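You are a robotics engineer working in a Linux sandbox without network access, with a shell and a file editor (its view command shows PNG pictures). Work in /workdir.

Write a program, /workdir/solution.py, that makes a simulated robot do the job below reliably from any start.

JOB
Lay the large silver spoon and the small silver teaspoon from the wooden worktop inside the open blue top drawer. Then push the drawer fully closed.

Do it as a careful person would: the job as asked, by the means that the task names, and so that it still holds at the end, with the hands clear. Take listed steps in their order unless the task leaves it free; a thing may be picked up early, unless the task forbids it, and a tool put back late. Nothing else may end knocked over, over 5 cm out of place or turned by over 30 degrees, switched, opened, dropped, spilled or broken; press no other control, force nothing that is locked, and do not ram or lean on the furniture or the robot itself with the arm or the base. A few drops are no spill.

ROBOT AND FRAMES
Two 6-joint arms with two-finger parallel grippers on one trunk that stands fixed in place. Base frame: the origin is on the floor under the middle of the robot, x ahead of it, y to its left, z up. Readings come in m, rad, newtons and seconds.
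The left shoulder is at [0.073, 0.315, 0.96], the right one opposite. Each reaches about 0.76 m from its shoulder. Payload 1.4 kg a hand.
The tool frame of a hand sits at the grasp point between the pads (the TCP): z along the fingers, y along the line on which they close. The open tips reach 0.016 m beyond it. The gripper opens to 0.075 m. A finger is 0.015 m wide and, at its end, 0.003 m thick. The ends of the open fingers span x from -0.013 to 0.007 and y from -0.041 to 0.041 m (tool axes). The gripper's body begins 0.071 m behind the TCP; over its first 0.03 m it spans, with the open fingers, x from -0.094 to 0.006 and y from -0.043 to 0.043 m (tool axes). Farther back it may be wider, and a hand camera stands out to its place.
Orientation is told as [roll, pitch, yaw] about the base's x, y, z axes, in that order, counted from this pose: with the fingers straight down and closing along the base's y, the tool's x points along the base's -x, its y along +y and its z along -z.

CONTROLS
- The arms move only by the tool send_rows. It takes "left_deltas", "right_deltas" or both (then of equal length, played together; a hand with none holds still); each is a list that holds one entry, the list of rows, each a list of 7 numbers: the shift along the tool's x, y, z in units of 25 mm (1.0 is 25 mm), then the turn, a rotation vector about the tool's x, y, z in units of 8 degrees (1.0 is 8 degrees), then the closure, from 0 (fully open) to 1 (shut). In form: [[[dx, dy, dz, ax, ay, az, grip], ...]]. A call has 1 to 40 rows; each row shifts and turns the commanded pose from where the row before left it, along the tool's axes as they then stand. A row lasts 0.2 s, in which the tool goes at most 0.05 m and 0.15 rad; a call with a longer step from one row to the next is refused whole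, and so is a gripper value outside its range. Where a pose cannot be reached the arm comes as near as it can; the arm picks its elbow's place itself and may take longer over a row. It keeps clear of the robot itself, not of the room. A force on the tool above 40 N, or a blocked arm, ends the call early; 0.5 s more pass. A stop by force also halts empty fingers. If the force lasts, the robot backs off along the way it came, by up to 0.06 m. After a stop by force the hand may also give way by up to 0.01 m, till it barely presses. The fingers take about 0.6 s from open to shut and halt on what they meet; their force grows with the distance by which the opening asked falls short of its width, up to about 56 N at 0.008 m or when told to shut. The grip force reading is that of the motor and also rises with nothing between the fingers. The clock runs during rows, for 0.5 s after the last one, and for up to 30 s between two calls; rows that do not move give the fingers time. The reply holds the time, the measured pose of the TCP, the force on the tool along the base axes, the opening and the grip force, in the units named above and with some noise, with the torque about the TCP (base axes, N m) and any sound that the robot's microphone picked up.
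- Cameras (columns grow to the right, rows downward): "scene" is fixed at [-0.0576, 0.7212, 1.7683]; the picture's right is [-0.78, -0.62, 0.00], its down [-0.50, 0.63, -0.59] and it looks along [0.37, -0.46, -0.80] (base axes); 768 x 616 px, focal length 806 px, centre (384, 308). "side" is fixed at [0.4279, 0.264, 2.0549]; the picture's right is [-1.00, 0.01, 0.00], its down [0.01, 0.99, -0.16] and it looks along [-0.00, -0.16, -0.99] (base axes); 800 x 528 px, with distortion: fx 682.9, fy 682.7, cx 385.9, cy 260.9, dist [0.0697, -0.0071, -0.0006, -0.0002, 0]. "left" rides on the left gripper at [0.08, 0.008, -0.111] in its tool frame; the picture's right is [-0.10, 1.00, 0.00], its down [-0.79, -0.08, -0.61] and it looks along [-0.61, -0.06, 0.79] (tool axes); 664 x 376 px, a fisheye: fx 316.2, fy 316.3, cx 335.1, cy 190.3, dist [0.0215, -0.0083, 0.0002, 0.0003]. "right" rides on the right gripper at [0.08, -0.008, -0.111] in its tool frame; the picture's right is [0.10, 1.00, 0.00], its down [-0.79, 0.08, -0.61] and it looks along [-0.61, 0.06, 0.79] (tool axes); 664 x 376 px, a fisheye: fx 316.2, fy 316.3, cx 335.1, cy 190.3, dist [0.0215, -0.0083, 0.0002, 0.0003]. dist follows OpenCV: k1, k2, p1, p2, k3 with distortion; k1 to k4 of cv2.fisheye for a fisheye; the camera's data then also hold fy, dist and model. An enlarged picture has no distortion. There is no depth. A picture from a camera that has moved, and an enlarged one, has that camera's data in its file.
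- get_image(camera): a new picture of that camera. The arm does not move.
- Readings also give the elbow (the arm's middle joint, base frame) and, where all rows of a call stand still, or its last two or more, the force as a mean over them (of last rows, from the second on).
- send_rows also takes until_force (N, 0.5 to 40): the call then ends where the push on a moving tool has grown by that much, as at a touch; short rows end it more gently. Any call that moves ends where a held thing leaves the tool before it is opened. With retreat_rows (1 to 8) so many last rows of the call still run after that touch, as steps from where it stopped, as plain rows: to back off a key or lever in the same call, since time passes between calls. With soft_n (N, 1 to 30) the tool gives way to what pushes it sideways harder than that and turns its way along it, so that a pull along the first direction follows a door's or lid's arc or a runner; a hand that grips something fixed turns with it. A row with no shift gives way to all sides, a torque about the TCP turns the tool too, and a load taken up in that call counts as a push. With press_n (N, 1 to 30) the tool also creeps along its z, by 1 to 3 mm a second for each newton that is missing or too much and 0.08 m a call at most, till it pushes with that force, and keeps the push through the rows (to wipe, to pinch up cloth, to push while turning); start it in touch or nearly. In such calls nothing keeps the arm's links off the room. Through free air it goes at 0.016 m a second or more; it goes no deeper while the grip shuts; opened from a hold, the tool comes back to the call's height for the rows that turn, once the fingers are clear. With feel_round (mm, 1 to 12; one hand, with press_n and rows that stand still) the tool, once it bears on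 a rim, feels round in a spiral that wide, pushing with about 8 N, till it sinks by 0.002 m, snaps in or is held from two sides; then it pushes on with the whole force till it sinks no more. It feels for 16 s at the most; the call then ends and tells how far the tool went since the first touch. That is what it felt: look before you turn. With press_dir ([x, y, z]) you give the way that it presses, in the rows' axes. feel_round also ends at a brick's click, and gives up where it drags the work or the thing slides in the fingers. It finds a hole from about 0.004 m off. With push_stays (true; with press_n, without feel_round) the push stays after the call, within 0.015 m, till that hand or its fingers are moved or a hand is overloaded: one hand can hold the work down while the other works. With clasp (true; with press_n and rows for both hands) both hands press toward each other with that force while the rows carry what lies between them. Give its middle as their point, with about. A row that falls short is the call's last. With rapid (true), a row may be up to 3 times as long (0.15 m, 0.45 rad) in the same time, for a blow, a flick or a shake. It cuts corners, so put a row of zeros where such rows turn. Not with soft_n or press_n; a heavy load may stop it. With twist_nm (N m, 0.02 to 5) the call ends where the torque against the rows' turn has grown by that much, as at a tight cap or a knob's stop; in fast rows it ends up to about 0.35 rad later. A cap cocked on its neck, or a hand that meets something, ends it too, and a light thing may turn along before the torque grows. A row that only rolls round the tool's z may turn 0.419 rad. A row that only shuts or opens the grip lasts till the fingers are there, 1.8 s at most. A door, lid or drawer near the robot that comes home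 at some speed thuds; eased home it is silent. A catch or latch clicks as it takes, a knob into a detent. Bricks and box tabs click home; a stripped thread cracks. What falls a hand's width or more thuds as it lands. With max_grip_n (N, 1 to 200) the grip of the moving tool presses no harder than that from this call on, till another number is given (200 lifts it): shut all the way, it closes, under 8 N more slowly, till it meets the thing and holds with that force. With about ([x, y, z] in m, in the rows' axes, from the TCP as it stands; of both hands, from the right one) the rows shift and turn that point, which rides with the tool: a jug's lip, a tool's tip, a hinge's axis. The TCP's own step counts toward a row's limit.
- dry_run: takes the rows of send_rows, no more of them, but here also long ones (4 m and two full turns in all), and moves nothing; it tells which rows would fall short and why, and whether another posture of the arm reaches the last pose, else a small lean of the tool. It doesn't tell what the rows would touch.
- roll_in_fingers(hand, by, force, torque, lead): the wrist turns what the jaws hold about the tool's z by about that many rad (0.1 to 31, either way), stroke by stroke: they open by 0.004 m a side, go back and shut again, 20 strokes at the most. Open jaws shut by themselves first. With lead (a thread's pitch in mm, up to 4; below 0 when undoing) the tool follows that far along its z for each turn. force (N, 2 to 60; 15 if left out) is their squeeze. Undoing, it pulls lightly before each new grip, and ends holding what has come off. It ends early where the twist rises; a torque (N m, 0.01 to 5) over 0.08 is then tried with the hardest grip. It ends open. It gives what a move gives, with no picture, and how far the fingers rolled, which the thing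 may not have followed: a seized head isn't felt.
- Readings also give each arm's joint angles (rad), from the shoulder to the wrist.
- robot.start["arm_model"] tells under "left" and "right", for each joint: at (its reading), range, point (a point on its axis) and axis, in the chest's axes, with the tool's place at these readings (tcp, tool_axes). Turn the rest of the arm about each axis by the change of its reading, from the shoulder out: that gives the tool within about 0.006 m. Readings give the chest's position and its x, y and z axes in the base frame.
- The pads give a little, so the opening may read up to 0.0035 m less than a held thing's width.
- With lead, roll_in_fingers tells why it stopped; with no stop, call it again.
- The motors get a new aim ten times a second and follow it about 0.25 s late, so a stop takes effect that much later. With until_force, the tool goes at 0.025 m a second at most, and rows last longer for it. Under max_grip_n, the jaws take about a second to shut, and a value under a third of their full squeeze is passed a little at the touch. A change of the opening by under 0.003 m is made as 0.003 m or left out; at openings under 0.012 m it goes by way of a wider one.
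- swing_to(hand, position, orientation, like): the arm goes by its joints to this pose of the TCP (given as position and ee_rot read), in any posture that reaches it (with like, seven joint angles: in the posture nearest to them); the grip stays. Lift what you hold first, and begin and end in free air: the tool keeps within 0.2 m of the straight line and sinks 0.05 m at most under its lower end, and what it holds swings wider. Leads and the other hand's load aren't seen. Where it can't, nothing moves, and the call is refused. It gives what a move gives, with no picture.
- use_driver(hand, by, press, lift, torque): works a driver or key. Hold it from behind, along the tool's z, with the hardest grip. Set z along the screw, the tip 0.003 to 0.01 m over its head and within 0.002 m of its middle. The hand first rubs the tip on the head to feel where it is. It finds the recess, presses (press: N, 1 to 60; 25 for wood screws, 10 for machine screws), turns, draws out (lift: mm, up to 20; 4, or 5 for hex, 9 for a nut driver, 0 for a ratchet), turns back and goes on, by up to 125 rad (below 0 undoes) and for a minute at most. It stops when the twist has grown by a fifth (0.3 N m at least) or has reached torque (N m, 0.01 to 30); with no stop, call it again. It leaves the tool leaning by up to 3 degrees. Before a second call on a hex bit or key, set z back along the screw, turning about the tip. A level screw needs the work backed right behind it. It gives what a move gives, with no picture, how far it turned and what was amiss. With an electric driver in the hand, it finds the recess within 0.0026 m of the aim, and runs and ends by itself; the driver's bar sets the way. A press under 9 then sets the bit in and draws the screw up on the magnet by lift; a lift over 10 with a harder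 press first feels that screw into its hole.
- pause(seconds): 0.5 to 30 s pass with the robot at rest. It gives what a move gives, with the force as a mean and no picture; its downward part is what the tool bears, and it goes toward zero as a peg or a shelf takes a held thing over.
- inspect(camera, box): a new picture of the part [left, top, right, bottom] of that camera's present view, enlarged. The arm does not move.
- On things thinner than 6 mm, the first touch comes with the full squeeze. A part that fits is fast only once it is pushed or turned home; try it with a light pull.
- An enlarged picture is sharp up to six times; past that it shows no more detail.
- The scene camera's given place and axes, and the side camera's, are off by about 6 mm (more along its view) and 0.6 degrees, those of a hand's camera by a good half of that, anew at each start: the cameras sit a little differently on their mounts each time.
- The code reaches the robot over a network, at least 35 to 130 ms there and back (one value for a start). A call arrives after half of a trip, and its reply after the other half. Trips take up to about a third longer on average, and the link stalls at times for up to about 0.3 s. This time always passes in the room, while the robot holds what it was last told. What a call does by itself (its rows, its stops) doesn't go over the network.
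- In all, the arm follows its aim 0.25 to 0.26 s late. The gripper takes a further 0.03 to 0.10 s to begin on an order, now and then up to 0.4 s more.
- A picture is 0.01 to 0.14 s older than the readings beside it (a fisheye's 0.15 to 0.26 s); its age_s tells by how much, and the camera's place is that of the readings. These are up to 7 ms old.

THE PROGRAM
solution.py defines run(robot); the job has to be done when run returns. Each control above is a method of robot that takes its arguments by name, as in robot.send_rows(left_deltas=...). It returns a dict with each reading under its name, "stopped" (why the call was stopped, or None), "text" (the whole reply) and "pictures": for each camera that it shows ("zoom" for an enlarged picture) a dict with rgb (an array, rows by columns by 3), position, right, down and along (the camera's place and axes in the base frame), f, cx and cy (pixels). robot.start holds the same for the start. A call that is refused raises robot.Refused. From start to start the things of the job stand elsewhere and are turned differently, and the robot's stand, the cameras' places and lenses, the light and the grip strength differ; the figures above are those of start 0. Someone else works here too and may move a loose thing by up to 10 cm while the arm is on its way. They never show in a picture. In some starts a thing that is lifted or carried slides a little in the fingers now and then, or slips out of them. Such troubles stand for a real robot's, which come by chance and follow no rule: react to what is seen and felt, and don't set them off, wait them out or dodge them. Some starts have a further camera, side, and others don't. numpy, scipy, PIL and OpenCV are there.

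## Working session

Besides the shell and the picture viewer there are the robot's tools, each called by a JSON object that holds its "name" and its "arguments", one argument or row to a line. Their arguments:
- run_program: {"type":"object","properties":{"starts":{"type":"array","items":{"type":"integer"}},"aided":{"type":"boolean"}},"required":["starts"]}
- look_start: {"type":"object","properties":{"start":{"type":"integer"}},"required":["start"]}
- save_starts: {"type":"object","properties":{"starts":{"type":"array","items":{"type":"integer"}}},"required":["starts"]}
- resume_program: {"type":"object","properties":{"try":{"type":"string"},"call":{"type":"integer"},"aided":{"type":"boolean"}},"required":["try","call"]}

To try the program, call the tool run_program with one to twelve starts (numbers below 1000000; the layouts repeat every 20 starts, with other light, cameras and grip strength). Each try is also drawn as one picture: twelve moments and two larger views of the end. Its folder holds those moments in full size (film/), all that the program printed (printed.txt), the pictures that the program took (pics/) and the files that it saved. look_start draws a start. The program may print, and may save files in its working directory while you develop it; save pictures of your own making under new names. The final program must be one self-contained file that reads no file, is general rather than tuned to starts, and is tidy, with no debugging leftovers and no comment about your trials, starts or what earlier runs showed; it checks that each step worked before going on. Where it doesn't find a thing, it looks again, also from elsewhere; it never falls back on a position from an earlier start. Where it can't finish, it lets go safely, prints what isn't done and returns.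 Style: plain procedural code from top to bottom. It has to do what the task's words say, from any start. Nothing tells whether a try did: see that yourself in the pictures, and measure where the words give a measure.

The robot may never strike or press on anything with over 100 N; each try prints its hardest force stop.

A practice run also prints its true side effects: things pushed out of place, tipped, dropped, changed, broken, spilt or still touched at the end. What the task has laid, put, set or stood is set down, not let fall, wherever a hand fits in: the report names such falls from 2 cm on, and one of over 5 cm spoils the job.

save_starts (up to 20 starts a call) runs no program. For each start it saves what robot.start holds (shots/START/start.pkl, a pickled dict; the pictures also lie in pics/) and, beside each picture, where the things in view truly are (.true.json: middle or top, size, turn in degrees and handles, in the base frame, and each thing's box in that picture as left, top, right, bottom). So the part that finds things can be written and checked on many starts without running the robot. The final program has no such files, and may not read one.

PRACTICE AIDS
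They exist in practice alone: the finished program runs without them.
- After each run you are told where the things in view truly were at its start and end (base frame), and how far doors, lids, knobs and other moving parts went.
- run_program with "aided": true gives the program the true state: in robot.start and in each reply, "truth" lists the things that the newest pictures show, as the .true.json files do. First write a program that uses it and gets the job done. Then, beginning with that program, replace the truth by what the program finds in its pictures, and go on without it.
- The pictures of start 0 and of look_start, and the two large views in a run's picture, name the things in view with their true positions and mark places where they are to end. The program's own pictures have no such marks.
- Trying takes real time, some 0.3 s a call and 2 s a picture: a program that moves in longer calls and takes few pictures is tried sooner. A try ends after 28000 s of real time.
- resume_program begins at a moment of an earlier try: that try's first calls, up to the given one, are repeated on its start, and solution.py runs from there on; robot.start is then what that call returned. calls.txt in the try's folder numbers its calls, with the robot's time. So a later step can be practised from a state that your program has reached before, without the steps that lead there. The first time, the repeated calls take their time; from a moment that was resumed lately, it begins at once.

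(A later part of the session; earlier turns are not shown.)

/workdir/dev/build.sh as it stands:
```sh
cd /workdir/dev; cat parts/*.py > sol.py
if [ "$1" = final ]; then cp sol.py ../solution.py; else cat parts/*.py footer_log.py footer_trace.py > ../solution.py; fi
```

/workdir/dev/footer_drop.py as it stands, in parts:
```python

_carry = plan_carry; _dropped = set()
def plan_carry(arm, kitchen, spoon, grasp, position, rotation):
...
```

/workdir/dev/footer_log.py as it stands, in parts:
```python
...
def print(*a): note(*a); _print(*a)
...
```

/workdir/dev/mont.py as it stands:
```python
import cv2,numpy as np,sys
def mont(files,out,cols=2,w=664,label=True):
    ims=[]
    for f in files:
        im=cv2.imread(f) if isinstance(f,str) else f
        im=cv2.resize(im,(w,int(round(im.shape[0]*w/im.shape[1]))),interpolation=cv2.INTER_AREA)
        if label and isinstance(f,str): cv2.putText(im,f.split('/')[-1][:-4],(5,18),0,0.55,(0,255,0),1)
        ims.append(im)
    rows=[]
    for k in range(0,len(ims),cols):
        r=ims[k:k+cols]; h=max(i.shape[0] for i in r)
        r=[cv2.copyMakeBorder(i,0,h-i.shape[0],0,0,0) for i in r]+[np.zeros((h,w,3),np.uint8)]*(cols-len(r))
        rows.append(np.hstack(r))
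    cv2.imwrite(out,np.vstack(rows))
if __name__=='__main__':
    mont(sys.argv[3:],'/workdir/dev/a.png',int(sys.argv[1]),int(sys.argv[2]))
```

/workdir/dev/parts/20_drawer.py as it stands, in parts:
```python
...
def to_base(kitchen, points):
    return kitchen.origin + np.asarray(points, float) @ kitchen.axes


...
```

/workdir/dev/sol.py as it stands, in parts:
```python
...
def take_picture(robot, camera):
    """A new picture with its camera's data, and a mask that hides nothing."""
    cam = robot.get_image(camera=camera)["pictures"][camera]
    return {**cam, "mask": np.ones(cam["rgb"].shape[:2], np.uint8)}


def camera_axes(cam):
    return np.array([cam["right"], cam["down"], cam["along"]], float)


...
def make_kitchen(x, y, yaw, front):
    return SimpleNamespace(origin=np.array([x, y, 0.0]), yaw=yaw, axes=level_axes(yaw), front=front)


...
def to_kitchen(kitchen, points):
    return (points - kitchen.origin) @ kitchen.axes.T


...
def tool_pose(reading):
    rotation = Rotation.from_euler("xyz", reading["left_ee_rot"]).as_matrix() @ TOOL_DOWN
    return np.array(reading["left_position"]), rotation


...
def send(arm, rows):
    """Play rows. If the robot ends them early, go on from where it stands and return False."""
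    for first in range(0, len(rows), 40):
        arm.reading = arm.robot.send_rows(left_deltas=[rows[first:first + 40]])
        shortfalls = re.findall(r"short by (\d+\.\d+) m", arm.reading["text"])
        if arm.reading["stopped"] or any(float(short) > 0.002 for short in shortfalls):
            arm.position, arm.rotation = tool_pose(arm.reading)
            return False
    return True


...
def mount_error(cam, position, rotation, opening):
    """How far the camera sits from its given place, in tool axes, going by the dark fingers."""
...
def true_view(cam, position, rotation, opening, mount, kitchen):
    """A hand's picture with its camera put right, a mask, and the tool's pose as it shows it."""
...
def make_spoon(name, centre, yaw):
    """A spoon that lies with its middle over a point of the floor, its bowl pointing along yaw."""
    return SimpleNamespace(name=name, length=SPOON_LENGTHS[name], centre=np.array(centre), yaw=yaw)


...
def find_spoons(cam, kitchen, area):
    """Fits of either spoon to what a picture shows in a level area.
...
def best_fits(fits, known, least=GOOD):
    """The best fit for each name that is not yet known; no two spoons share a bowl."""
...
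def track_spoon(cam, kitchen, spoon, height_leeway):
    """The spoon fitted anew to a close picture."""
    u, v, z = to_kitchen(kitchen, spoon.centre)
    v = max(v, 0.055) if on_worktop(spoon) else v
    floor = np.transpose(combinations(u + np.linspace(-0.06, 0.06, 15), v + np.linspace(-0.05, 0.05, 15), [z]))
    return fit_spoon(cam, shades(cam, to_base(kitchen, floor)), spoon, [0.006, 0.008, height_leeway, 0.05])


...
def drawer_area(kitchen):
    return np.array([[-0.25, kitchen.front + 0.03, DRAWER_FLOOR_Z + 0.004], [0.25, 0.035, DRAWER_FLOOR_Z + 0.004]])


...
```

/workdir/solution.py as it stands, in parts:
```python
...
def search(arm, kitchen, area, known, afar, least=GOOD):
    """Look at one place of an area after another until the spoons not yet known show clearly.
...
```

```bash
cd /workdir/runs/035_start504/pics; python /workdir/dev/mont.py 3 600 019_left.png 027_left.png 036_left.png 080_left.png 087_left.png 094_left.png 102_left.png 105_left.png 115_left.png 117_left.png 122_left.png 127_left.png; cat /workdir/dev/footer_trace.py | head -80; cat /workdir/dev/footer_log.py
```

```text
# ---- development only: tracing
_run = run; _S = SimpleNamespace(robot=None, view=None, n=0, D=[], arm=None, kitchen=None)
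def _sp(s):
    if s is None: return 'None'
    out = '%s k%s y%.1f' % (s.name[:3], np.round(to_kitchen(_S.kitchen, s.centre) * 1000).astype(int), np.degrees(s.yaw - _S.kitchen.yaw) % 360)
    if hasattr(s, 'score'): out += ' s%.2f(%.2f %.2f %.2f)' % (s.score, s.end, s.stem, s.bowl)
    t = _S.robot.truth.get(s.name)
    if t: out += ' err%s %.1f' % (np.round(level_axes(s.yaw)[:2] @ (s.centre - t['centre']) * 1000).astype(int), (np.degrees(s.yaw) - t['yaw'] + 180) % 360 - 180)
    return out
def _truth():
    return ' '.join('%s k%s y%.0f t%s' % (n[:3], np.round(to_kitchen(_S.kitchen, np.array(t['centre'])) * 1000).astype(int), (t['yaw'] - np.degrees(_S.kitchen.yaw)) % 360, t.get('tilt')) for n, t in _S.robot.truth.items() if n in SPOON_LENGTHS and _S.kitchen)
def _overlay(cam, spoons, tag):
    im = cam['rgb'][:, :, ::-1].copy()
    for s in spoons:
        for q in project(cam, s.centre + spoon_outline(s.length)[0] @ level_axes(s.yaw))[::2]:
            if np.abs(q).max() < 5000: cv2.circle(im, tuple(np.int32(np.round(q))), 1, (0, 0, 255) if s.name == 'spoon' else (255, 0, 0), -1)
    cv2.imwrite('ov_%03d_%s.jpg' % (_S.robot.n, tag), im)
def _hook(name, after):
    f = globals()[name]
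    def g(*a):
        r = f(*a); after(r, *a); return r
    g.__name__ = name; globals()[name] = g
def _look(view, arm, kitchen):
    _S.view, _S.kitchen = view, kitchen
    note('   look twist', np.round(np.degrees(Rotation.from_matrix(arm.twist).as_rotvec()), 1), 'mount', np.round(arm.mounts[-1] * 1000, 1), _truth())
def _keep(kind, cam, **kw):
    c = dict(cam); c['jpg'] = cv2.imencode('.png', c.pop('rgb'))[1]; c['mask'] = cv2.imencode('.png', c['mask'])[1]
    _S.D.append(dict(kind=kind, n=_S.robot.n, cam=c, kitchen=vars(_S.kitchen), truth={k: dict(v) for k, v in _S.robot.truth.items()}, **kw))
def _find(r, cam, kitchen, area):
    if cam.get('model') != 'fisheye': note('AFAR')
    note('FIND', 'top' if area[0, 2] > 0.85 else 'drawer', ' | '.join(map(_sp, best_fits(r, {}).values()))); _overlay(cam, best_fits(r, {}).values(), 'find'); _keep('find', cam, area=area, found={k: dict(vars(v)) for k, v in best_fits(r, {}).items()})
_last = []
_hook('fit_spoon', lambda r, *a: _last.__setitem__(slice(None), [r]))
def _track(r, cam, kitchen, spoon, h):
    f = _last[0]; tip = cam['tool'][0] + cam['tool'][1] @ GRIP_POINT
    note("TRACK", "hover" if h > 0.003 else "touch", _sp(f), 'step', np.round(level_axes(f.yaw) @ (f.centre - spoon.centre) * 1000, 1), 'tip', np.round(level_axes(f.yaw) @ (tip - f.centre) / [f.length, .001, .001], 2))
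    _overlay(cam, [f], 'track'); _keep('track', cam, guess={k: np.copy(v) if k == 'centre' else v for k, v in vars(spoon).items()}, h=h, ok=r is not None)
_hook('look', _look); _hook('find_spoons', _find); _hook('track_spoon', _track)
def _kit(r, cam, start, ur, vr):
    T = _S.robot.truth; e = ''
    if 'top shake counter drawer' in T:
        K = true_kitchen(T); e = 'err %s %.1f' % (np.round(to_kitchen(K, r[1].origin)[:2] * 1000), np.degrees(r[1].yaw - K.yaw))
    note('KITCHEN %.3f' % r[0], r[1].origin[:2], '%.1f front %.3f' % (np.degrees(r[1].yaw), r[1].front), e)
_hook('fit_kitchen', _kit)
def _step(r, arm, kitchen, spoon, known, tried):
    g, k = r.grasp, r.rake
    note('PLAN', spoon.name, 'cost %.1f rep %d' % (r.cost, r.repeats), 'grasp a%.2f t%.0f l%.0f room %.3f to %s' % (g.along, np.degrees(g.turn), np.degrees(g.lean), g.place.room, _sp(g.place.spoon).split(' err')[0]) if g else 'rake a%.2f l%.0f pull %s' % (k.along, np.degrees(np.arccos(-k.rotation[2, 2])), kitchen.axes[:2] @ k.pull) if k else None)
_hook('plan_step', _step)
_EV = []
def _event(name):
    def after(r, arm, *a):
        note('EVENT', name, r, 'o%.4f' % arm.reading['left_opening'], _truth()); _EV.append('%s%s' % (name[:4], {True: '+', False: '-', None: ''}[None if r is None else bool(r)]))
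    _hook(name, after)
_hook('make_arm', lambda r, robot: setattr(robot, 'arm', r))
for _n in ('grip_spoon', 'set_down', 'rake_spoon', 'push_home'): _event(_n)
def _main(robot):
    _S.robot = robot
    try: _run(robot)
    finally:
        print(' '.join(_EV), 'calls', robot.n, 't', robot.last['t']); pickle.dump(_S.D, open('views.pkl', 'wb'))
run = wrap(_main)

# ---- development only: logging proxy
import pickle, sys as _sys
np.set_printoptions(precision=4, suppress=True, linewidth=200)
LOG = []
_F = open('trace.txt', 'w'); _print = print
def note(*a): _print(*a, file=_F, flush=True)
def print(*a): note(*a); _print(*a)
class Proxy:
    def __init__(self, robot):
        self._r = robot; self.start = robot.start; self.Refused = robot.Refused; self.n = 0; self.last = robot.start; self.truth = {}; self.arm = None
        self._t(robot.start)
    def _t(self, r):
        for t in r.get('truth', []) or []: self.truth[t['name']] = t
    def __getattr__(self, name):
        f = getattr(self._r, name)
        def call(**kw):
            r = f(**kw); self.n += 1; self._t(r)
            fr = _sys._getframe(1); who = []
            while fr and len(who) < 6 and fr.f_code.co_name != 'run':
                who.append(fr.f_code.co_name); fr = fr.f_back
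            if 'left_position' in r: self.last = r
            LOG.append(dict(n=self.n, cmd=np.array(self.arm.position), call=name, who=who, kw={k: v for k, v in kw.items() if 'deltas' not in k},
                            r={k: v for k, v in r.items() if k not in ('pictures', 'right_deltas')}, last={k: v for k, v in self.last.items() if k.startswith('left') or k == 't'},
                            cams={c: {k: v for k, v in p.items() if k != 'rgb'} for c, p in r.get('pictures', {}).items()}))
            if 'left_position' in r:
                extra = [l for l in r['text'].split('\n') if not l.startswith(('left_', 'left joints', 'right', 'chest', 't:'))]
                note('  #%d %s t%.0f p%s lag%s F%s o%.4f g%.0f %s' % (self.n, '<'.join(w for w in who if w not in ('send', 'follow'))[:44], r['t'], r['left_position'], np.round(1000 * (r['left_position'] - self.arm.position)).astype(int), r['left_contact_force'], r['left_opening'], r['left_grasp_force'], ' '.join(extra)[:230]))
            else:
                note('  #%d %s %s' % (self.n, name, kw))
            return r
        return call
def true_kitchen(T):
    t = T['top shake counter drawer']; v = -np.array(t['axis']); v /= np.linalg.norm(v)
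    O = np.array(t['handles'][0]) + (t['now'] - 0.006) * v
    return make_kitchen(O[0], O[1], np.arctan2(-v[0], v[1]), SHUT_V - t['now'])
def true_spoon(t):
    c = np.array(t['centre']); z = WORKTOP_Z if c[2] > 0.85 else DRAWER_FLOOR_Z
    return SimpleNamespace(name=t['name'], centre=np.array([c[0], c[1], z]), yaw=np.radians(t['yaw']), length=t['size'][0], floor=z)
def wrap(fn):
    def run(robot):
        try: fn(Proxy(robot))
        finally: pickle.dump(LOG, open('log.pkl', 'wb'))
    return run
```

View /workdir/dev/a.png

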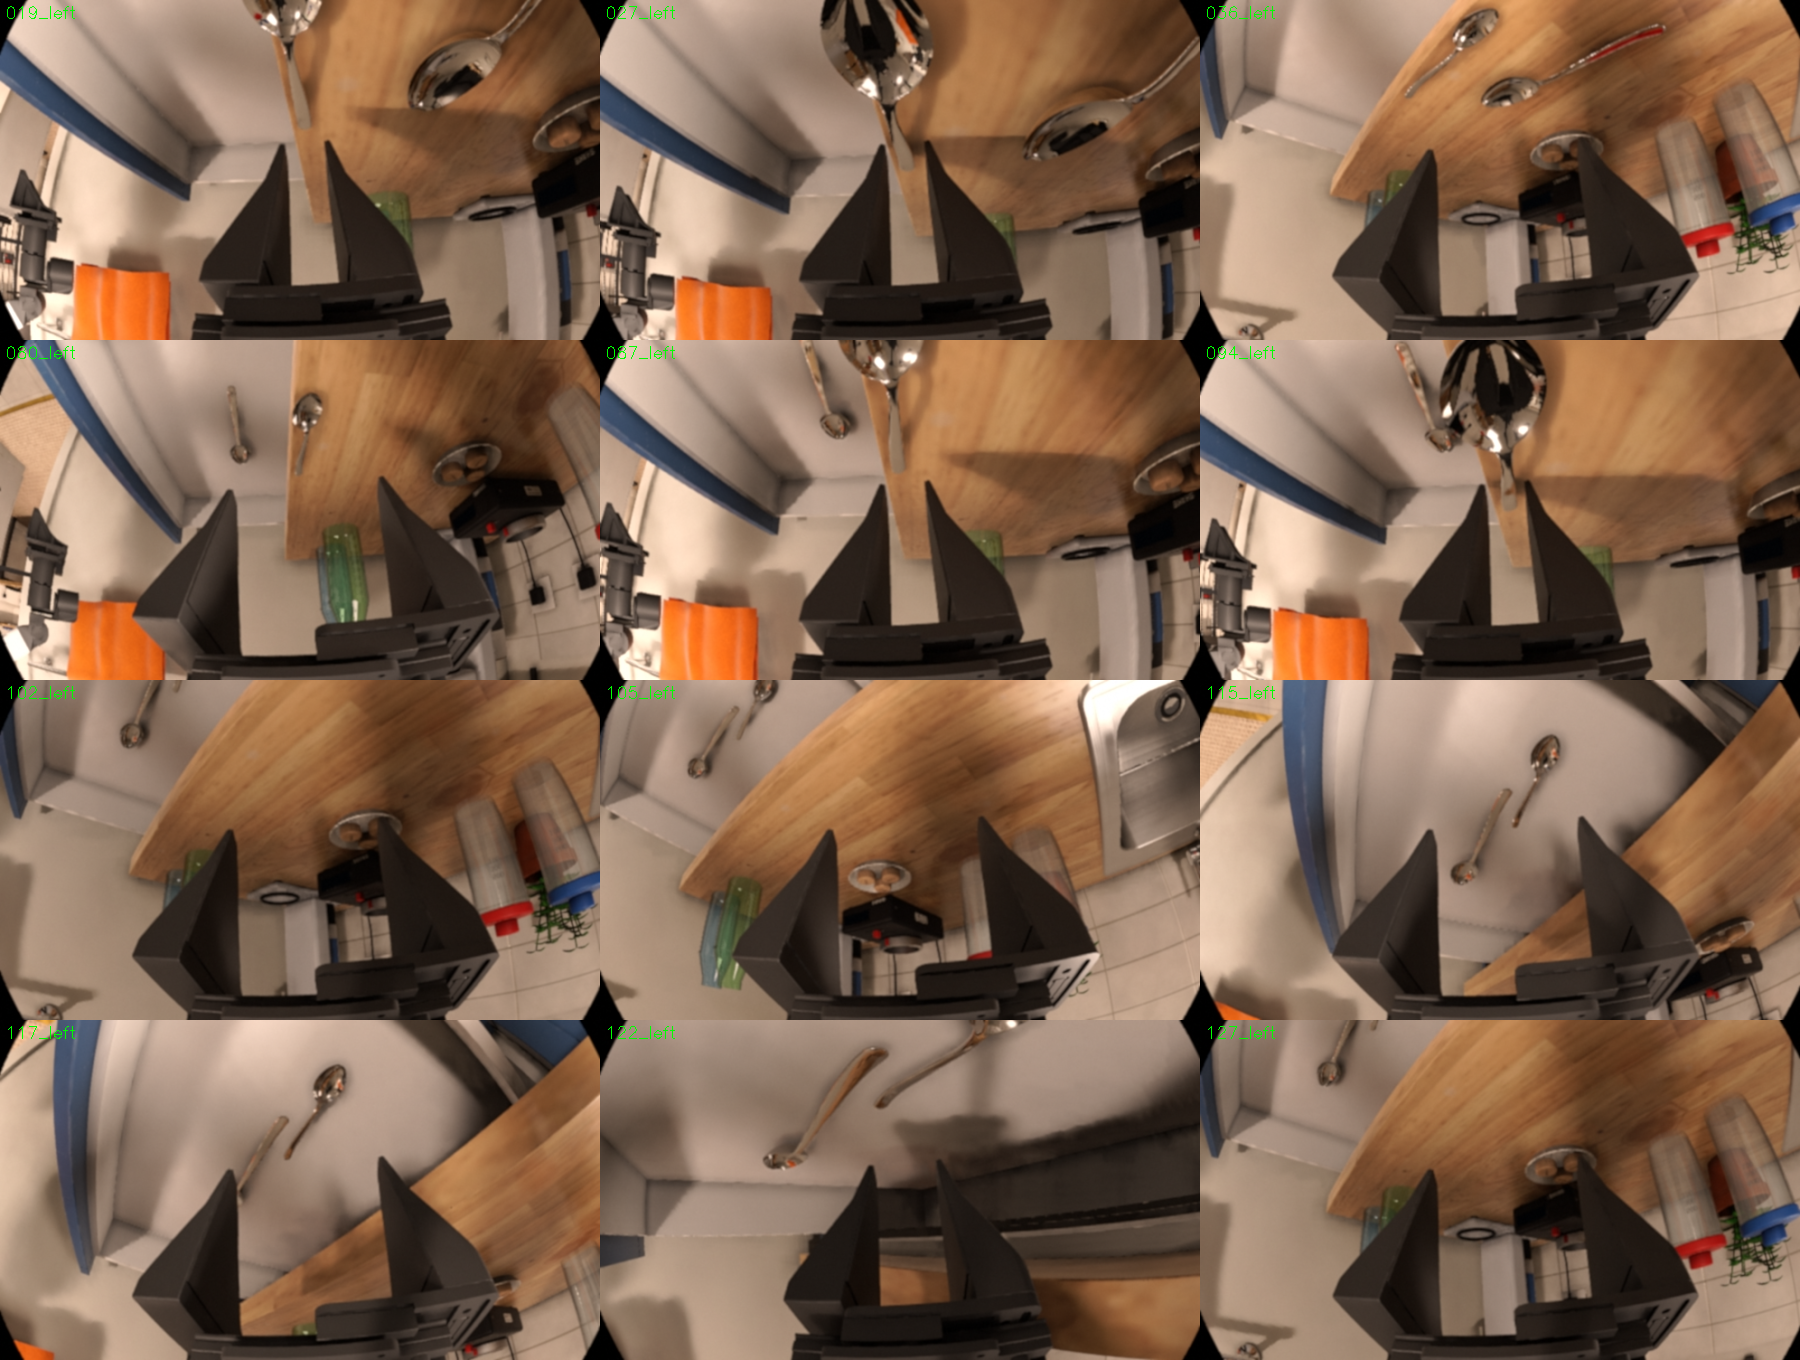

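```bash
cd /workdir/dev; sh build.sh; cat ../runs/035_start504/pics/117_left.json; echo; cat ../runs/035_start504/pics/122_left.json; cat summ.py
```

```text
{"position": [0.3598, 0.2238, 1.0204], "right": [0.1795, 0.9837, 0.0092], "down": [0.6551, -0.1265, 0.7449], "along": [0.734, -0.1277, -0.6672], "f": 316.2, "cx": 335.1, "cy": 190.3, "fy": 316.3, "dist": [0.0215, -0.0083, 0.0002, 0.0003], "model": "fisheye", "age_s": 0.204}
{"position": [0.4281, 0.1929, 0.8396], "right": [0.1343, 0.9896, 0.0497], "down": [0.1567, -0.0708, 0.9851], "along": [0.9784, -0.1246, -0.1646], "f": 316.2, "cx": 335.1, "cy": 190.3, "fy": 316.3, "dist": [0.0215, -0.0083, 0.0002, 0.0003], "model": "fisheye", "age_s": 0.189}import sys,glob,re
for f in sorted(glob.glob('/workdir/runs/%s/trace.txt'%sys.argv[1])):
    L=open(f).read().split('\n'); print('==',f.split('/')[-2], L[-2][:150])
    for l in L:
        if 'stopped' in l or 'reach' in l: print('   ',re.sub(r'lag\[.*?\] F\[.*?\]','',l)[:170])
        m=re.match(r'TRACK (\w+).* s(\d\.\d\d)\(.*err\[(.*?)\]',l)
        if m:
            e=max(abs(int(x)) for x in m.group(3).split()); s=float(m.group(2))
            if (e>20 and s>0.15) or (e<=20 and s<(0.42 if m.group(1)=='hover' else 0.15)): print('   ',l[:150])
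        m=re.match(r'EVENT (grip_spoon|set_down|push_home) False',l)
        if m: print('   ',l[:130])
        if l.startswith('FIND'):
            for m in re.finditer(r'(spo|tea) k\[[^\]]*\] y[\d.]+ s[\d.]+\([^)]*\) err\[(.*?)\]',l):
                if max(abs(int(x)) for x in m.group(2).split())>25: print('    FALSE',l[:12],m.group(0))
```

{"name": "run_program", "arguments": {
  "starts": [504],
  "aided": true
}}

```text
start 504: the program ran to its end; ended at 255 s after 120 calls; force stops 0; side effects: none; picture: runs/036_start504/film.png
truly, at the start (base frame, m): spoon middle [0.576, 0.387, 0.919], turned -63.0 degrees; top shake counter drawer inside top [0.64, 0.168, 0.76], turned -45.0 degrees; teaspoon middle [0.553, 0.277, 0.917], turned 135.0 degrees; top shake counter drawer middle [0.593, 0.121, 0.778], slid to 0.32 (shut 0.0, open 0.475); gym towel middle [0.543, -0.324, 1.132], its own corners [[0.639, -0.222, 1.019], [0.444, -0.405, 1.032], [0.455, -0.423, 1.026], [0.645, -0.238, 1.037]], 12% lying open; shaker cup middle [0.622, 0.622, 0.985], turned 135.0 degrees
truly, at the end (base frame, m): spoon middle [0.776, 0.273, 0.768], turned -59.0 degrees; teaspoon middle [0.759, 0.391, 0.767], turned 132.0 degrees; top shake counter drawer middle [0.819, 0.347, 0.778], slid to 0.0 (shut 0.0, open 0.475); gym towel middle [0.543, -0.324, 1.132], its own corners [[0.639, -0.222, 1.019], [0.444, -0.405, 1.032], [0.455, -0.423, 1.026], [0.645, -0.238, 1.037]], 12% lying open
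truly, parts that move: top shake counter drawer slides from 0 (shut) to 475 (open) mm: 320 at the start, 0 to 320 on the way, 0 at the end; shake mixer power switch slides from 0 (shut) to 16 (open) mm: 0 at the start, 0 to 0 on the way, 0 at the end; second shake counter drawer slides from 0 (shut) to 475 (open) mm: 0 at the start, 0 to 0 on the way, 0 at the end; third shake counter drawer slides from 0 (shut) to 475 (open) mm: 0 at the start, 0 to 0 on the way, 0 at the end
The teaspoon lies in the drawer.
The spoon lies in the drawer.
The drawer is shut.
grip+ set_+ grip+ set_- grip- grip+ set_+ push+ calls 120 t 254.8
```

```bash
cd /workdir/dev; grep -m6 -E "KITCHEN|look twist" ../runs/036_start504/trace.txt
cat > t_504.py <<'E'
import json, pickle, sys, glob, numpy as np, cv2
from sol import *
np.set_printoptions(precision=3, suppress=True, linewidth=200)
L=pickle.load(open('/workdir/runs/036_start504/log.pkl','rb'))
e=[l for l in L if 'left' in l['cams']][0]
p,R=tool_pose(e['last']); c=e['cams']['left']
CP=R.T@(np.array(c['position'])-p); CA=camera_axes(c)@R
V=pickle.load(open('/workdir/runs/036_start504/views.pkl','rb'))
K=SimpleNamespace(**V[0]['kitchen'])
D='/workdir/runs/035_start504/pics/'
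def load(n):
    cam=json.load(open(D+'%03d_left.json'%n)); cam={k:(np.array(v) if k in('position','right','down','along') else v) for k,v in cam.items()}
    cam['rgb']=cv2.imread(D+'%03d_left.png'%n)[:,:,::-1].copy(); cam['mask']=np.ones(cam['rgb'].shape[:2],np.uint8)
    R=Rotation.from_matrix(camera_axes(cam).T@CA).as_matrix(); return cam, cam['position']-R@CP, R
cam,p,R=load(8); MOUNT=mount_error(cam,p,R,0.075)
def sp(s): return '%s k%s y%.0f s%.2f'%(s.name,np.round(to_kitchen(K,s.centre)*1000),np.degrees(s.yaw-K.yaw)%360,s.score)
if __name__=='__main__':
  print(CP,MOUNT)
  for n,o in ((74,.075),(115,.075),(117,.075),(122,.0316),(139,.075),(142,.075),(146,.0316),(163,.075),(165,.075),(170,.0316),(177,.0316)):
    cam,p,R=load(n); v=true_view(cam,p,R,o,MOUNT,K)
    print(n,'tool k',to_kitchen(K,p),'turn',np.degrees(Rotation.from_matrix(v['tool'][1]@R.T).as_rotvec()))
    if o>.07:
        f=find_spoons(v,K,drawer_area(K))
        for s in sorted(f,key=lambda s:-s.score)[:5]: print('    ',sp(s))
E
python t_504.py
```

```text
KITCHEN 0.130 [0.6549 0.1924] -44.1 front -0.281 err [-7. 25.] 0.9
KITCHEN 0.039 [ 0.7459 -0.4078] -135.7 front -0.203 err [ 482. -335.] -90.7
   look twist [ 0.1 -1.9 -0.2] mount [ 2.4 -0.8  2.1] spo k[-192   85  919] y341 t0 tea k[-132  -10  917] y179 t0
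KITCHEN 0.129 [0.6304 0.1941] -43.7 front -0.280 err [-25.   9.] 1.3
   look twist [ 1.1 -2.1  0.2] mount [ 2.6 -0.9  2.2] spo k[-173  102  919] y341 t0 tea k[-113    7  917] y179 t0
   look twist [ 1.  -2.   0.4] mount [ 2.2 -1.2  2. ] spo k[-173  102  919] y341 t0 tea k[-113    7  917] y179 t0
[ 0.082  0.007 -0.111] [ 0.002 -0.001  0.003]
74 tool k [-0.063 -0.098  0.921] turn [ 0.108 -2.467  0.639]
     spoon k[ 28. -84. 762.] y360 s0.55
     spoon k[ 27. -84. 763.] y360 s0.53
     spoon k[ 21. -84. 768.] y360 s0.50
     spoon k[ 20. -84. 768.] y360 s0.48
     teaspoon k[ 30. -88. 775.] y357 s0.44
115 tool k [-0.144 -0.13   0.93 ] turn [ 1.052 -2.629  0.328]
     teaspoon k[-80. -62. 762.] y189 s0.75
     teaspoon k[-80. -62. 762.] y189 s0.75
     spoon k[ 26. -83. 761.] y359 s0.63
     teaspoon k[ -4. -81. 765.] y182 s0.36
     teaspoon k[-83. -75. 760.] y173 s0.36
117 tool k [-0.133 -0.109  0.926] turn [ 0.987 -2.705 -0.045]
     teaspoon k[-80. -62. 763.] y189 s0.72
     teaspoon k[-80. -62. 763.] y189 s0.72
     spoon k[-57. -59. 758.] y191 s0.37
     spoon k[-55. -77. 763.] y177 s0.34
     teaspoon k[ -2. -80. 763.] y183 s0.34
122 tool k [-0.037 -0.06   0.814] turn [ 0.997 -2.432  1.781]
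139 tool k [-0.144 -0.129  0.93 ] turn [ 0.684 -2.726  0.442]
     teaspoon k[-80. -63. 764.] y190 s0.73
     teaspoon k[-79. -62. 762.] y190 s0.73
     teaspoon k[-80. -63. 763.] y190 s0.73
     spoon k[ 26. -83. 762.] y359 s0.63
     teaspoon k[ 36. -87. 774.] y357 s0.48
142 tool k [-0.133 -0.11   0.926] turn [ 0.844 -2.593  0.057]
     teaspoon k[-80. -62. 763.] y190 s0.72
     teaspoon k[-80. -62. 763.] y190 s0.72
     spoon k[-57. -59. 758.] y191 s0.36
     teaspoon k[-85. -78. 769.] y173 s0.34
     teaspoon k[-84. -76. 765.] y173 s0.33
146 tool k [-0.038 -0.06   0.813] turn [ 0.773 -2.22   1.619]
163 tool k [-0.143 -0.126  0.93 ] turn [ 0.873 -2.705  0.567]
     teaspoon k[-80. -63. 764.] y190 s0.76
     teaspoon k[-81. -63. 764.] y190 s0.75
     spoon k[ 26. -83. 762.] y360 s0.64
     teaspoon k[ 50. -84. 768.] y358 s0.48
     teaspoon k[ 42. -86. 769.] y356 s0.45
165 tool k [-0.133 -0.108  0.926] turn [ 2.285 -3.757 -0.108]
     teaspoon k[-80. -57. 764.] y190 s0.73
     teaspoon k[-80. -57. 764.] y190 s0.73
     teaspoon k[-80. -57. 764.] y190 s0.73
     spoon k[-56. -52. 754.] y191 s0.38
     teaspoon k[-84. -71. 764.] y173 s0.36
170 tool k [-0.064 -0.059  0.814] turn [ 0.481 -1.377 -4.   ]
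177 tool k [-0.058 -0.061  0.768] turn [ 0.51  -1.933  1.113]
```

```bash
cd /workdir/dev; cat > t_504b.py <<'E'
from t_504 import *
g=make_spoon('teaspoon',to_base(K,[-.08,-.062,.763]),K.yaw+np.radians(189))
for n in (122,146,170,177):
    cam,p,R=load(n); v=true_view(cam,p,R,.0316,MOUNT,K)
    s=track_spoon(v,K,g,0.004); print(n,sp(s),s.end,s.stem,s.bowl,'lean',np.degrees(np.arccos(-R[2,2])))
for n in (185,197,199,231,233,265,267,269,271,304,306,308,310,312,326,328,330,332,335):
    cam,p,R=load(n); v=true_view(cam,p,R,.075,MOUNT,K)
    f=find_spoons(v,K,drawer_area(K))
    print(n,'tool k',to_kitchen(K,p),' | '.join(sp(s) for s in best_fits(f,{},0.3).values()))
E
python t_504b.py; cd /workdir/runs/035_start504/pics; python /workdir/dev/mont.py 4 480 170_left.png 177_left.png 199_left.png 205_left.png 212_left.png 233_left.png 237_left.png 243_left.png 271_left.png 277_left.png 283_left.png 306_left.png 312_left.png 323_scene.png 324_side.png; sed -n '150,290p' ../calls.txt | sed 's/send_rows/r/;s/get_image/IMG/' | paste - - - - - - -
```

```text
122 teaspoon k[-81. -70. 758.] y190 s0.48 0.7870000433176756 0.6892829356240291 0.3025952194418226 lean 42.73064650933048
146 teaspoon k[-78. -57. 767.] y190 s0.02 0.06841139138568905 0.009646636698687193 -0.010921927926149995 lean 43.12915346471531
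170 teaspoon k[-85. -69. 759.] y185 s0.51 0.7121118805078884 0.6712153191659965 0.36527350420753163 lean 42.11612479677873
177 teaspoon k[-82. -60. 763.] y188 s0.20 0.1577106656936499 0.11687890974723775 0.25440811798071133 lean 46.24476329395787
185 tool k [-0.179  0.013  1.053] teaspoon k[ 58. -84. 763.] y359 s0.43
197 tool k [-0.143 -0.128  0.928] teaspoon k[-89. -60. 763.] y210 s0.68 | spoon k[ 26. -81. 762.] y359 s0.66
199 tool k [-0.137 -0.112  0.926] teaspoon k[-88. -60. 760.] y210 s0.70
231 tool k [-0.144 -0.129  0.931] teaspoon k[-101.  -53.  763.] y211 s0.70 | spoon k[ 25. -82. 762.] y359 s0.66
233 tool k [-0.141 -0.111  0.927] teaspoon k[-99. -55. 762.] y211 s0.71 | spoon k[ 26. -85. 764.] y359 s0.68
265 tool k [-0.255 -0.138  0.924] teaspoon k[-207. -198.  765.] y246 s0.45
267 tool k [ 0.    -0.148  0.911] spoon k[ 21. -89. 768.] y360 s0.57
269 tool k [-0.195 -0.216  0.924] spoon k[ 17. -84. 765.] y360 s0.70 | teaspoon k[-186. -150.  754.] y62 s0.56
271 tool k [-0.243 -0.188  0.923] spoon k[ 21. -81. 763.] y0 s0.69 | teaspoon k[-185. -150.  757.] y63 s0.47
304 tool k [-0.257 -0.138  0.924] teaspoon k[-254. -103.  761.] y338 s0.33
306 tool k [-0.001 -0.148  0.91 ] spoon k[ 27. -86. 763.] y360 s0.60
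308 tool k [-0.197 -0.215  0.922] spoon k[ 18. -85. 764.] y360 s0.70 | teaspoon k[-218.  -92.  766.] y273 s0.45
310 tool k [-0.136 -0.048  0.927] spoon k[ 28. -85. 764.] y360 s0.61
312 tool k [-0.177  0.014  1.044] spoon k[ 35. -84. 759.] y358 s0.47
326 tool k [-0.145 -0.13   0.927] spoon k[ 18. -83. 765.] y359 s0.64 | teaspoon k[  1. -75. 761.] y4 s0.37
328 tool k [-0.257 -0.137  0.923] teaspoon k[-257. -104.  766.] y338 s0.34
330 tool k [ 0.001 -0.146  0.912] spoon k[ 19. -90. 769.] y360 s0.54
332 tool k [-0.196 -0.215  0.924] spoon k[ 14. -85. 766.] y359 s0.66 | teaspoon k[-226.  -50.  769.] y265 s0.33
335 tool k [-0.137 -0.048  0.927] spoon k[ 27. -77. 763.] y359 s0.57
150 340.8 s r	151 341.0 s IMG	152 347.0 s r	153 347.2 s IMG	154 356.0 s r	155 356.1 s IMG	156 362.6 s r
157 362.7 s IMG	158 368.8 s r	159 368.9 s IMG	160 376.1 s r	161 376.2 s IMG	162 381.6 s r	163 381.7 s IMG
164 388.0 s r	165 390.6 s r	166 393.2 s r	167 394.2 s r	168 395.2 s r	169 395.3 s IMG	170 396.6 s r
171 397.7 s r	172 398.9 s r	173 400.1 s r	174 401.4 s r	175 401.5 s IMG	176 403.3 s r	177 405.6 s r
178 407.3 s r	179 410.1 s r	180 411.9 s r	181 415.3 s r	182 415.4 s IMG	183 421.0 s r	184 421.1 s IMG
185 426.9 s r	186 427.0 s IMG	187 432.5 s r	188 432.6 s IMG	189 438.3 s r	190 438.4 s IMG	191 445.5 s r
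192 445.6 s IMG	193 451.1 s r	194 451.1 s IMG	195 456.2 s r	196 459.1 s r	197 461.6 s r	198 461.7 s IMG
199 463.0 s r	200 464.3 s r	201 465.5 s r	202 466.7 s r	203 467.9 s r	204 468.0 s IMG	205 470.2 s r
206 474.5 s r	207 476.1 s r	208 477.3 s r	209 479.1 s r	210 482.9 s r	211 483.0 s IMG	212 489.6 s r
213 489.8 s IMG	214 495.7 s r	215 495.8 s IMG	216 502.1 s r	217 502.2 s IMG	218 508.8 s r	219 508.9 s IMG
220 516.3 s r	221 516.4 s IMG	222 525.4 s r	223 525.5 s IMG	224 533.1 s r	225 533.2 s IMG	226 541.0 s r
227 541.1 s IMG	228 546.2 s r	229 546.3 s IMG	230 551.4 s r	231 553.2 s r	232 555.8 s r	233 556.8 s r
234 556.9 s IMG	235 558.1 s r	236 559.4 s r	237 560.6 s r	238 562.0 s r	239 563.2 s r	240 563.4 s IMG
241 565.4 s r	242 568.2 s r	243 570.2 s r	244 572.0 s r	245 573.8 s r	246 576.8 s r	247 576.9 s IMG
248 583.0 s r	249 583.1 s IMG	250 589.3 s r	251 589.4 s IMG	252 594.9 s r	253 595.1 s IMG	254 601.4 s r
255 601.5 s IMG	256 608.6 s r	257 608.7 s IMG	258 614.4 s r	259 614.5 s IMG	260 621.3 s r	261 621.4 s IMG
262 628.2 s r	263 628.3 s IMG	264 634.8 s r	265 634.9 s IMG	266 640.3 s r	267 640.4 s IMG	268 646.0 s r
269 646.1 s IMG	270 652.1 s r	271 652.2 s IMG	272 657.9 s r	273 658.0 s IMG	274 663.6 s r	275 663.7 s IMG
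276 671.4 s r	277 671.5 s IMG	278 677.4 s IMG	279 686.1 s r	280 686.2 s IMG	281 691.8 s r	282 691.8 s IMG
283 698.5 s r	284 698.6 s IMG	285 705.3 s r	286 705.4 s IMG	287 711.8 s r	288 711.9 s IMG	289 719.1 s r
290 719.2 s IMG						
```

View /workdir/dev/a.png

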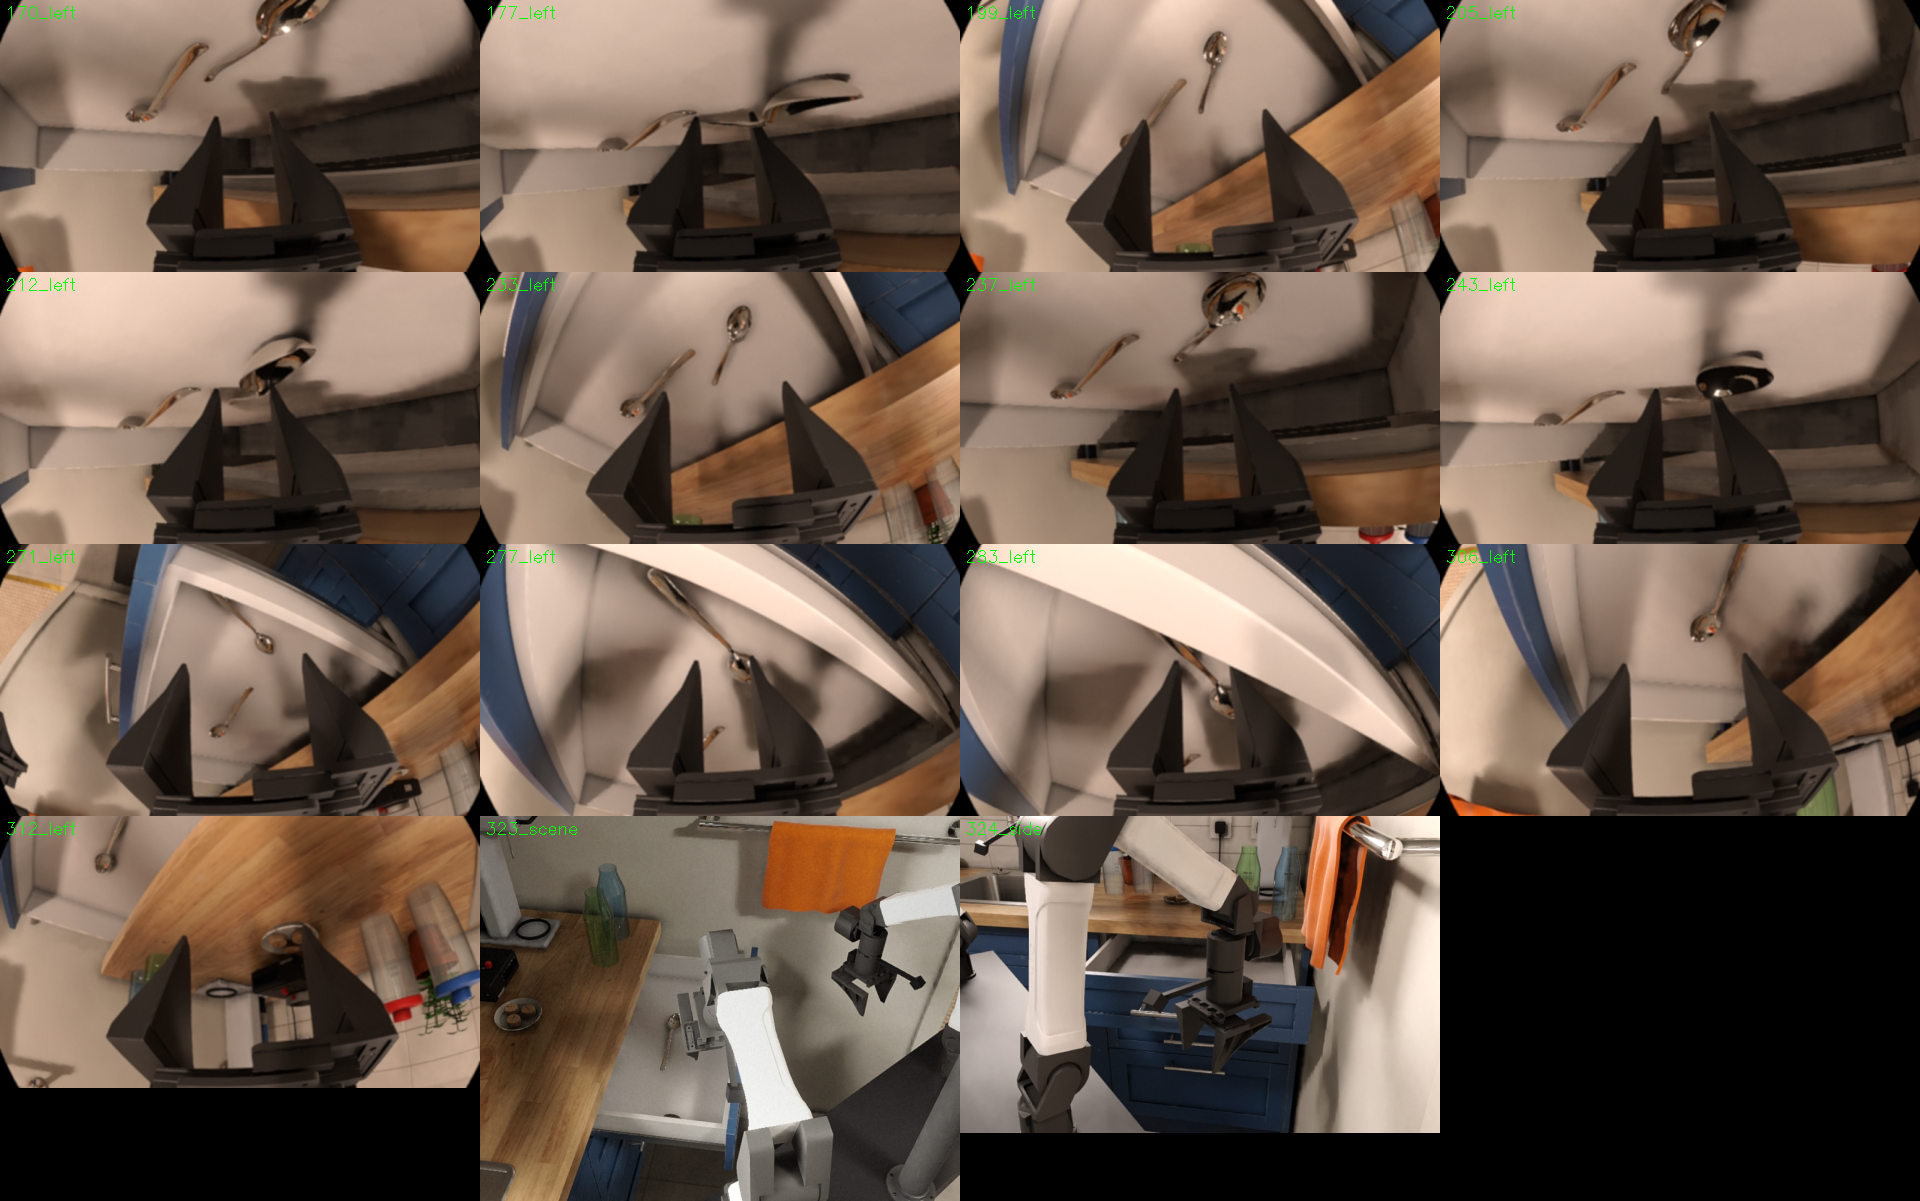

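```bash
cd /workdir/dev; cat > t_loss.py <<'E'
import glob,re,collections
rows=[]
for f in sorted(glob.glob('/workdir/runs/*/trace.txt')):
    run=f.split('/')[-2]
    src=open(f.replace('trace.txt','solution.py')).read()
    hook='_dropped' in src
    if int(run[:3])<18: continue
    L=open(f).read().split('\n'); plan=None; seq=[]
    for l in L:
        m=re.match(r'PLAN (\w+).*grasp a(\S+) t(\S+) l(\S+)',l)
        if m: plan=m.groups()
        if l.startswith('EVENT grip_spoon True'):
            t=re.search(plan[0][:3]+r' k\[(.*?)\]',l); z=int(t.group(1).split()[2]) if t else 0
            cur=[plan,z,l.split()[3]]
        m=re.match(r'EVENT set_down (\w+)',l)
        if m and cur: seq.append((cur,m.group(1)=='True')); cur=None
    rows.append((run,hook,seq))
n=collections.Counter()
for run,hook,seq in rows:
    if hook: continue
    k=sum(not ok for _,ok in seq); n[k]+=1
    if k: print(run,' '.join('%s%s(%s a%s t%s l%s %s)'%(c[0][0][:3],'+' if ok else '-','D' if 0<c[1]<850 else 'W',c[0][1],c[0][2],c[0][3],c[2][4:]) for c,ok in seq))
print(n)
E
python t_loss.py; ls ../runs | cut -c1-3 | uniq -c | tr '\n' ' '; cat footer_grip.py | head -60
```

```text
018_start206 tea-(W a-0.26 t0 l22 072) tea+(W a-0.26 t0 l22 013) spo+(W a-0.26 t180 l22 093)
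018_start230 tea-(W a-0.26 t3 l26 074) tea+(W a-0.26 t0 l20 070) spo-(W a-0.26 t171 l44 020) spo-(W a-0.26 t177 l38 018) spo+(D a-0.30 t186 l30 101)
018_start251 spo-(W a-0.26 t0 l40 103) tea+(W a-0.26 t180 l38 065)
020_start243 tea+(W a-0.26 t0 l38 071) spo-(W a-0.26 t180 l44 098) spo+(W a-0.26 t183 l44 097)
020_start246 tea+(W a-0.26 t0 l22 070) spo-(W a-0.26 t180 l30 097) spo+(W a-0.26 t180 l32 097)
020_start251 spo-(W a-0.26 t0 l40 106) spo+(W a-0.26 t0 l38 104) tea+(W a-0.26 t180 l28 065)
021_start249 spo+(W a-0.26 t3 l38 105) tea-(W a-0.26 t180 l38 061) tea+(W a-0.26 t183 l38 065)
021_start255 spo+(W a-0.26 t3 l38 102) tea-(W a-0.22 t189 l46 014) tea+(W a-0.26 t183 l42 013)
021_start256 tea+(W a-0.26 t0 l20 073) spo-(W a-0.26 t180 l34 089) spo+(W a-0.26 t183 l38 096)
021_start257 tea-(W a-0.26 t180 l36 065) tea+(W a-0.26 t177 l30 066) spo-(W a-0.26 t0 l34 102) spo+(W a-0.26 t0 l34 099)
022_start277 tea-(W a-0.26 t180 l38 059) tea-(W a-0.26 t177 l42 059) tea+(W a-0.26 t180 l38 063) spo-(W a-0.26 t0 l34 104) spo+(W a-0.26 t0 l36 104)
027_start409 tea-(W a-0.26 t180 l38 065) spo+(W a-0.26 t0 l38 101) tea+(W a-0.26 t183 l44 018)
028_start414 tea-(W a-0.26 t0 l20 070) tea+(W a-0.26 t0 l20 067) spo+(W a-0.26 t180 l20 100)
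028_start415 spo-(W a-0.26 t0 l38 104) spo+(W a-0.26 t3 l36 107) tea+(W a-0.22 t192 l46 018)
028_start419 tea-(W a-0.26 t180 l38 072) tea+(W a-0.22 t183 l38 092) tea+(W a-0.26 t180 l40 064)
030_start425 spo-(W a-0.26 t180 l28 097) spo+(W a-0.26 t180 l30 092) tea+(W a-0.26 t183 l30 067)
030_start433 spo+(W a-0.26 t9 l42 105) tea-(W a-0.26 t-12 l44 012) tea+(W a-0.26 t-9 l44 016)
030_start436 tea+(W a-0.26 t0 l20 072) spo-(W a-0.26 t180 l36 088) spo-(W a-0.26 t180 l40 088) spo+(W a-0.26 t180 l42 095)
030_start437 tea+(W a-0.26 t177 l34 069) spo-(W a-0.26 t0 l34 104)
036_start504 tea+(W a-0.26 t180 l32 067) spo-(W a-0.26 t12 l40 106) spo+(W a-0.26 t0 l28 101)
Counter({0: 57, 1: 16, 3: 2, 2: 2})
      1 002       1 003       1 006       2 007       3 008      10 009       1 010       2 011       1 012       3 013       8 014      10 015       1 016       1 017      12 018      10 020      12 021      12 022      10 023       9 024       1 025       4 027       6 028       2 029      12 030      10 031       6 032       6 033       5 034      10 035       1 036 def aided(robot):
    arm = make_arm(robot); T = robot.truth; kitchen = true_kitchen(T)
    def tell(n, w=''): t = T[n]; print('   TRUE', w, n, t['centre'], t['yaw'], t['tilt'], t['foot_top_z'], 'open', arm.reading['left_opening'], arm.reading['left_grasp_force'])
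    shift(arm, UP * max(0.0, 1.0 - arm.position[2]))
    travel(arm, kitchen, folded(kitchen.yaw - 0.1))
    for name in ('spoon', 'teaspoon'):
        first = True
        for along, force in TRIALS:
            for attempt in range(2):
                spoon = true_spoon(T[name]); grasp = plan_grasp(kitchen, spoon, [])
                if grasp is None: break
                heading = spoon.yaw + grasp.flip + grasp.skew * 0; 
                p0 = spoon.centre + along * spoon.length * level(spoon.yaw)
                for lean in np.radians(np.arange(20, 54, 2)):
                    R = tool_rotation(heading, lean); p = resting_position(p0, R, spoon.floor)
                    if joints_for(p, R)[1] and joints_for(p + 0.045 * UP, R)[1]: break
                else:
                    grasp = None; break
                set_opening(arm, 0.03 if along < 0.15 else 0.06)
                if first: travel(arm, kitchen, joints_for(p + 0.045 * UP, R)[0]); first = False
                else: follow(arm, [(p + 0.045 * UP, R)], 0.1, rest=1)
                shift(arm, -0.02 * UP, 0.05)
                if np.linalg.norm(true_spoon(T[name]).centre - spoon.centre) < 0.01: break
                tell(name, 'moved'); shift(arm, 0.03 * UP)
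            if grasp is None: continue
            print('TRIAL', name, along, force, 'lean', np.degrees(lean).round(), 'flip', grasp.flip)
            ok = lower_to_touch(arm, p[2] - 0.03)
            lag = tool_pose(arm.reading)[0][2] - arm.position[2]
            shift(arm, UP * (lag - 0.003), 0.03)
            robot.get_image(camera='left'); tell(name, 'before')
            arm.grip = 1.0
            arm.reading = robot.send_rows(left_deltas=[[[0, 0, 0, 0, 0, 0, 1.0]] * 4], max_grip_n=force)
            tell(name, 'shut')
            shift(arm, 0.03 * UP, 0.05, rest=2); robot.get_image(camera='left'); tell(name, 'lifted')
            shift(arm, -0.028 * UP, 0.04)
            set_opening(arm, 0.03 if along < 0.15 else 0.06); tell(name, 'released')
            shift(arm, 0.045 * UP)
        shift(arm, 0.04 * UP)
TRIALS = [(-0.3, 10), (-0.3, 25), (-0.2, 10), (-0.1, 10), (0.36, 10), (0.36, 25), (-0.3, 200)]
run = wrap(aided)
```

```bash
cd /workdir/dev; cat > footer_resume.py <<'E'

# ---- development only: resume with a fallen spoon
def locate_drawer(arm):
    arm.robot.start = {**arm.robot.start, 'pictures': {'scene': 0, 'left': 0}}
    _S.kitchen = make_kitchen(0.6304, 0.1941, np.radians(-43.7), -0.280)
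    return _S.kitchen
E
cat > build_resume.sh <<'E'
cd /workdir/dev; cat parts/*.py > sol.py
cat parts/*.py footer_log.py footer_trace.py footer_resume.py | sed "s/vain_searches = {}, {}, \[\], 0/vain_searches = {}, {'spoon': True, 'teaspoon': False}, [], 0/" > ../solution.py
E
sh build_resume.sh; grep -n "'teaspoon': False" ../solution.py; cat footer_drop.py
```

```text
1263:    laid, let_go, tried, vain_searches = {}, {'spoon': True, 'teaspoon': False}, [], 0

_carry = plan_carry; _dropped = set()
def plan_carry(arm, kitchen, spoon, grasp, position, rotation):
    path = _carry(arm, kitchen, spoon, grasp, position, rotation)
    if on_worktop(spoon) and spoon.name not in _dropped and position[2] < 0.85:
        rng = np.random.default_rng(int(abs(position[0]) * 1e6))
        mids = [p - grasp.along * spoon.length * level(np.arctan2(-R[1, 0], -R[0, 0]) - grasp.turn) for p, R in path]
        ok = [i for i, m in enumerate(mids) if to_kitchen(kitchen, m)[1] < -0.012]
        if ok:
            k = ok[int(len(ok) * rng.uniform() ** 2)] + 1; _dropped.add(spoon.name)
            follow(arm, path[:k], speed=0.1); set_opening(arm, 0.025); set_opening(arm, 0.0); note('DROP', spoon.name, to_kitchen(kitchen, mids[k - 1]))
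            return path[k - 1:]
    return path
```

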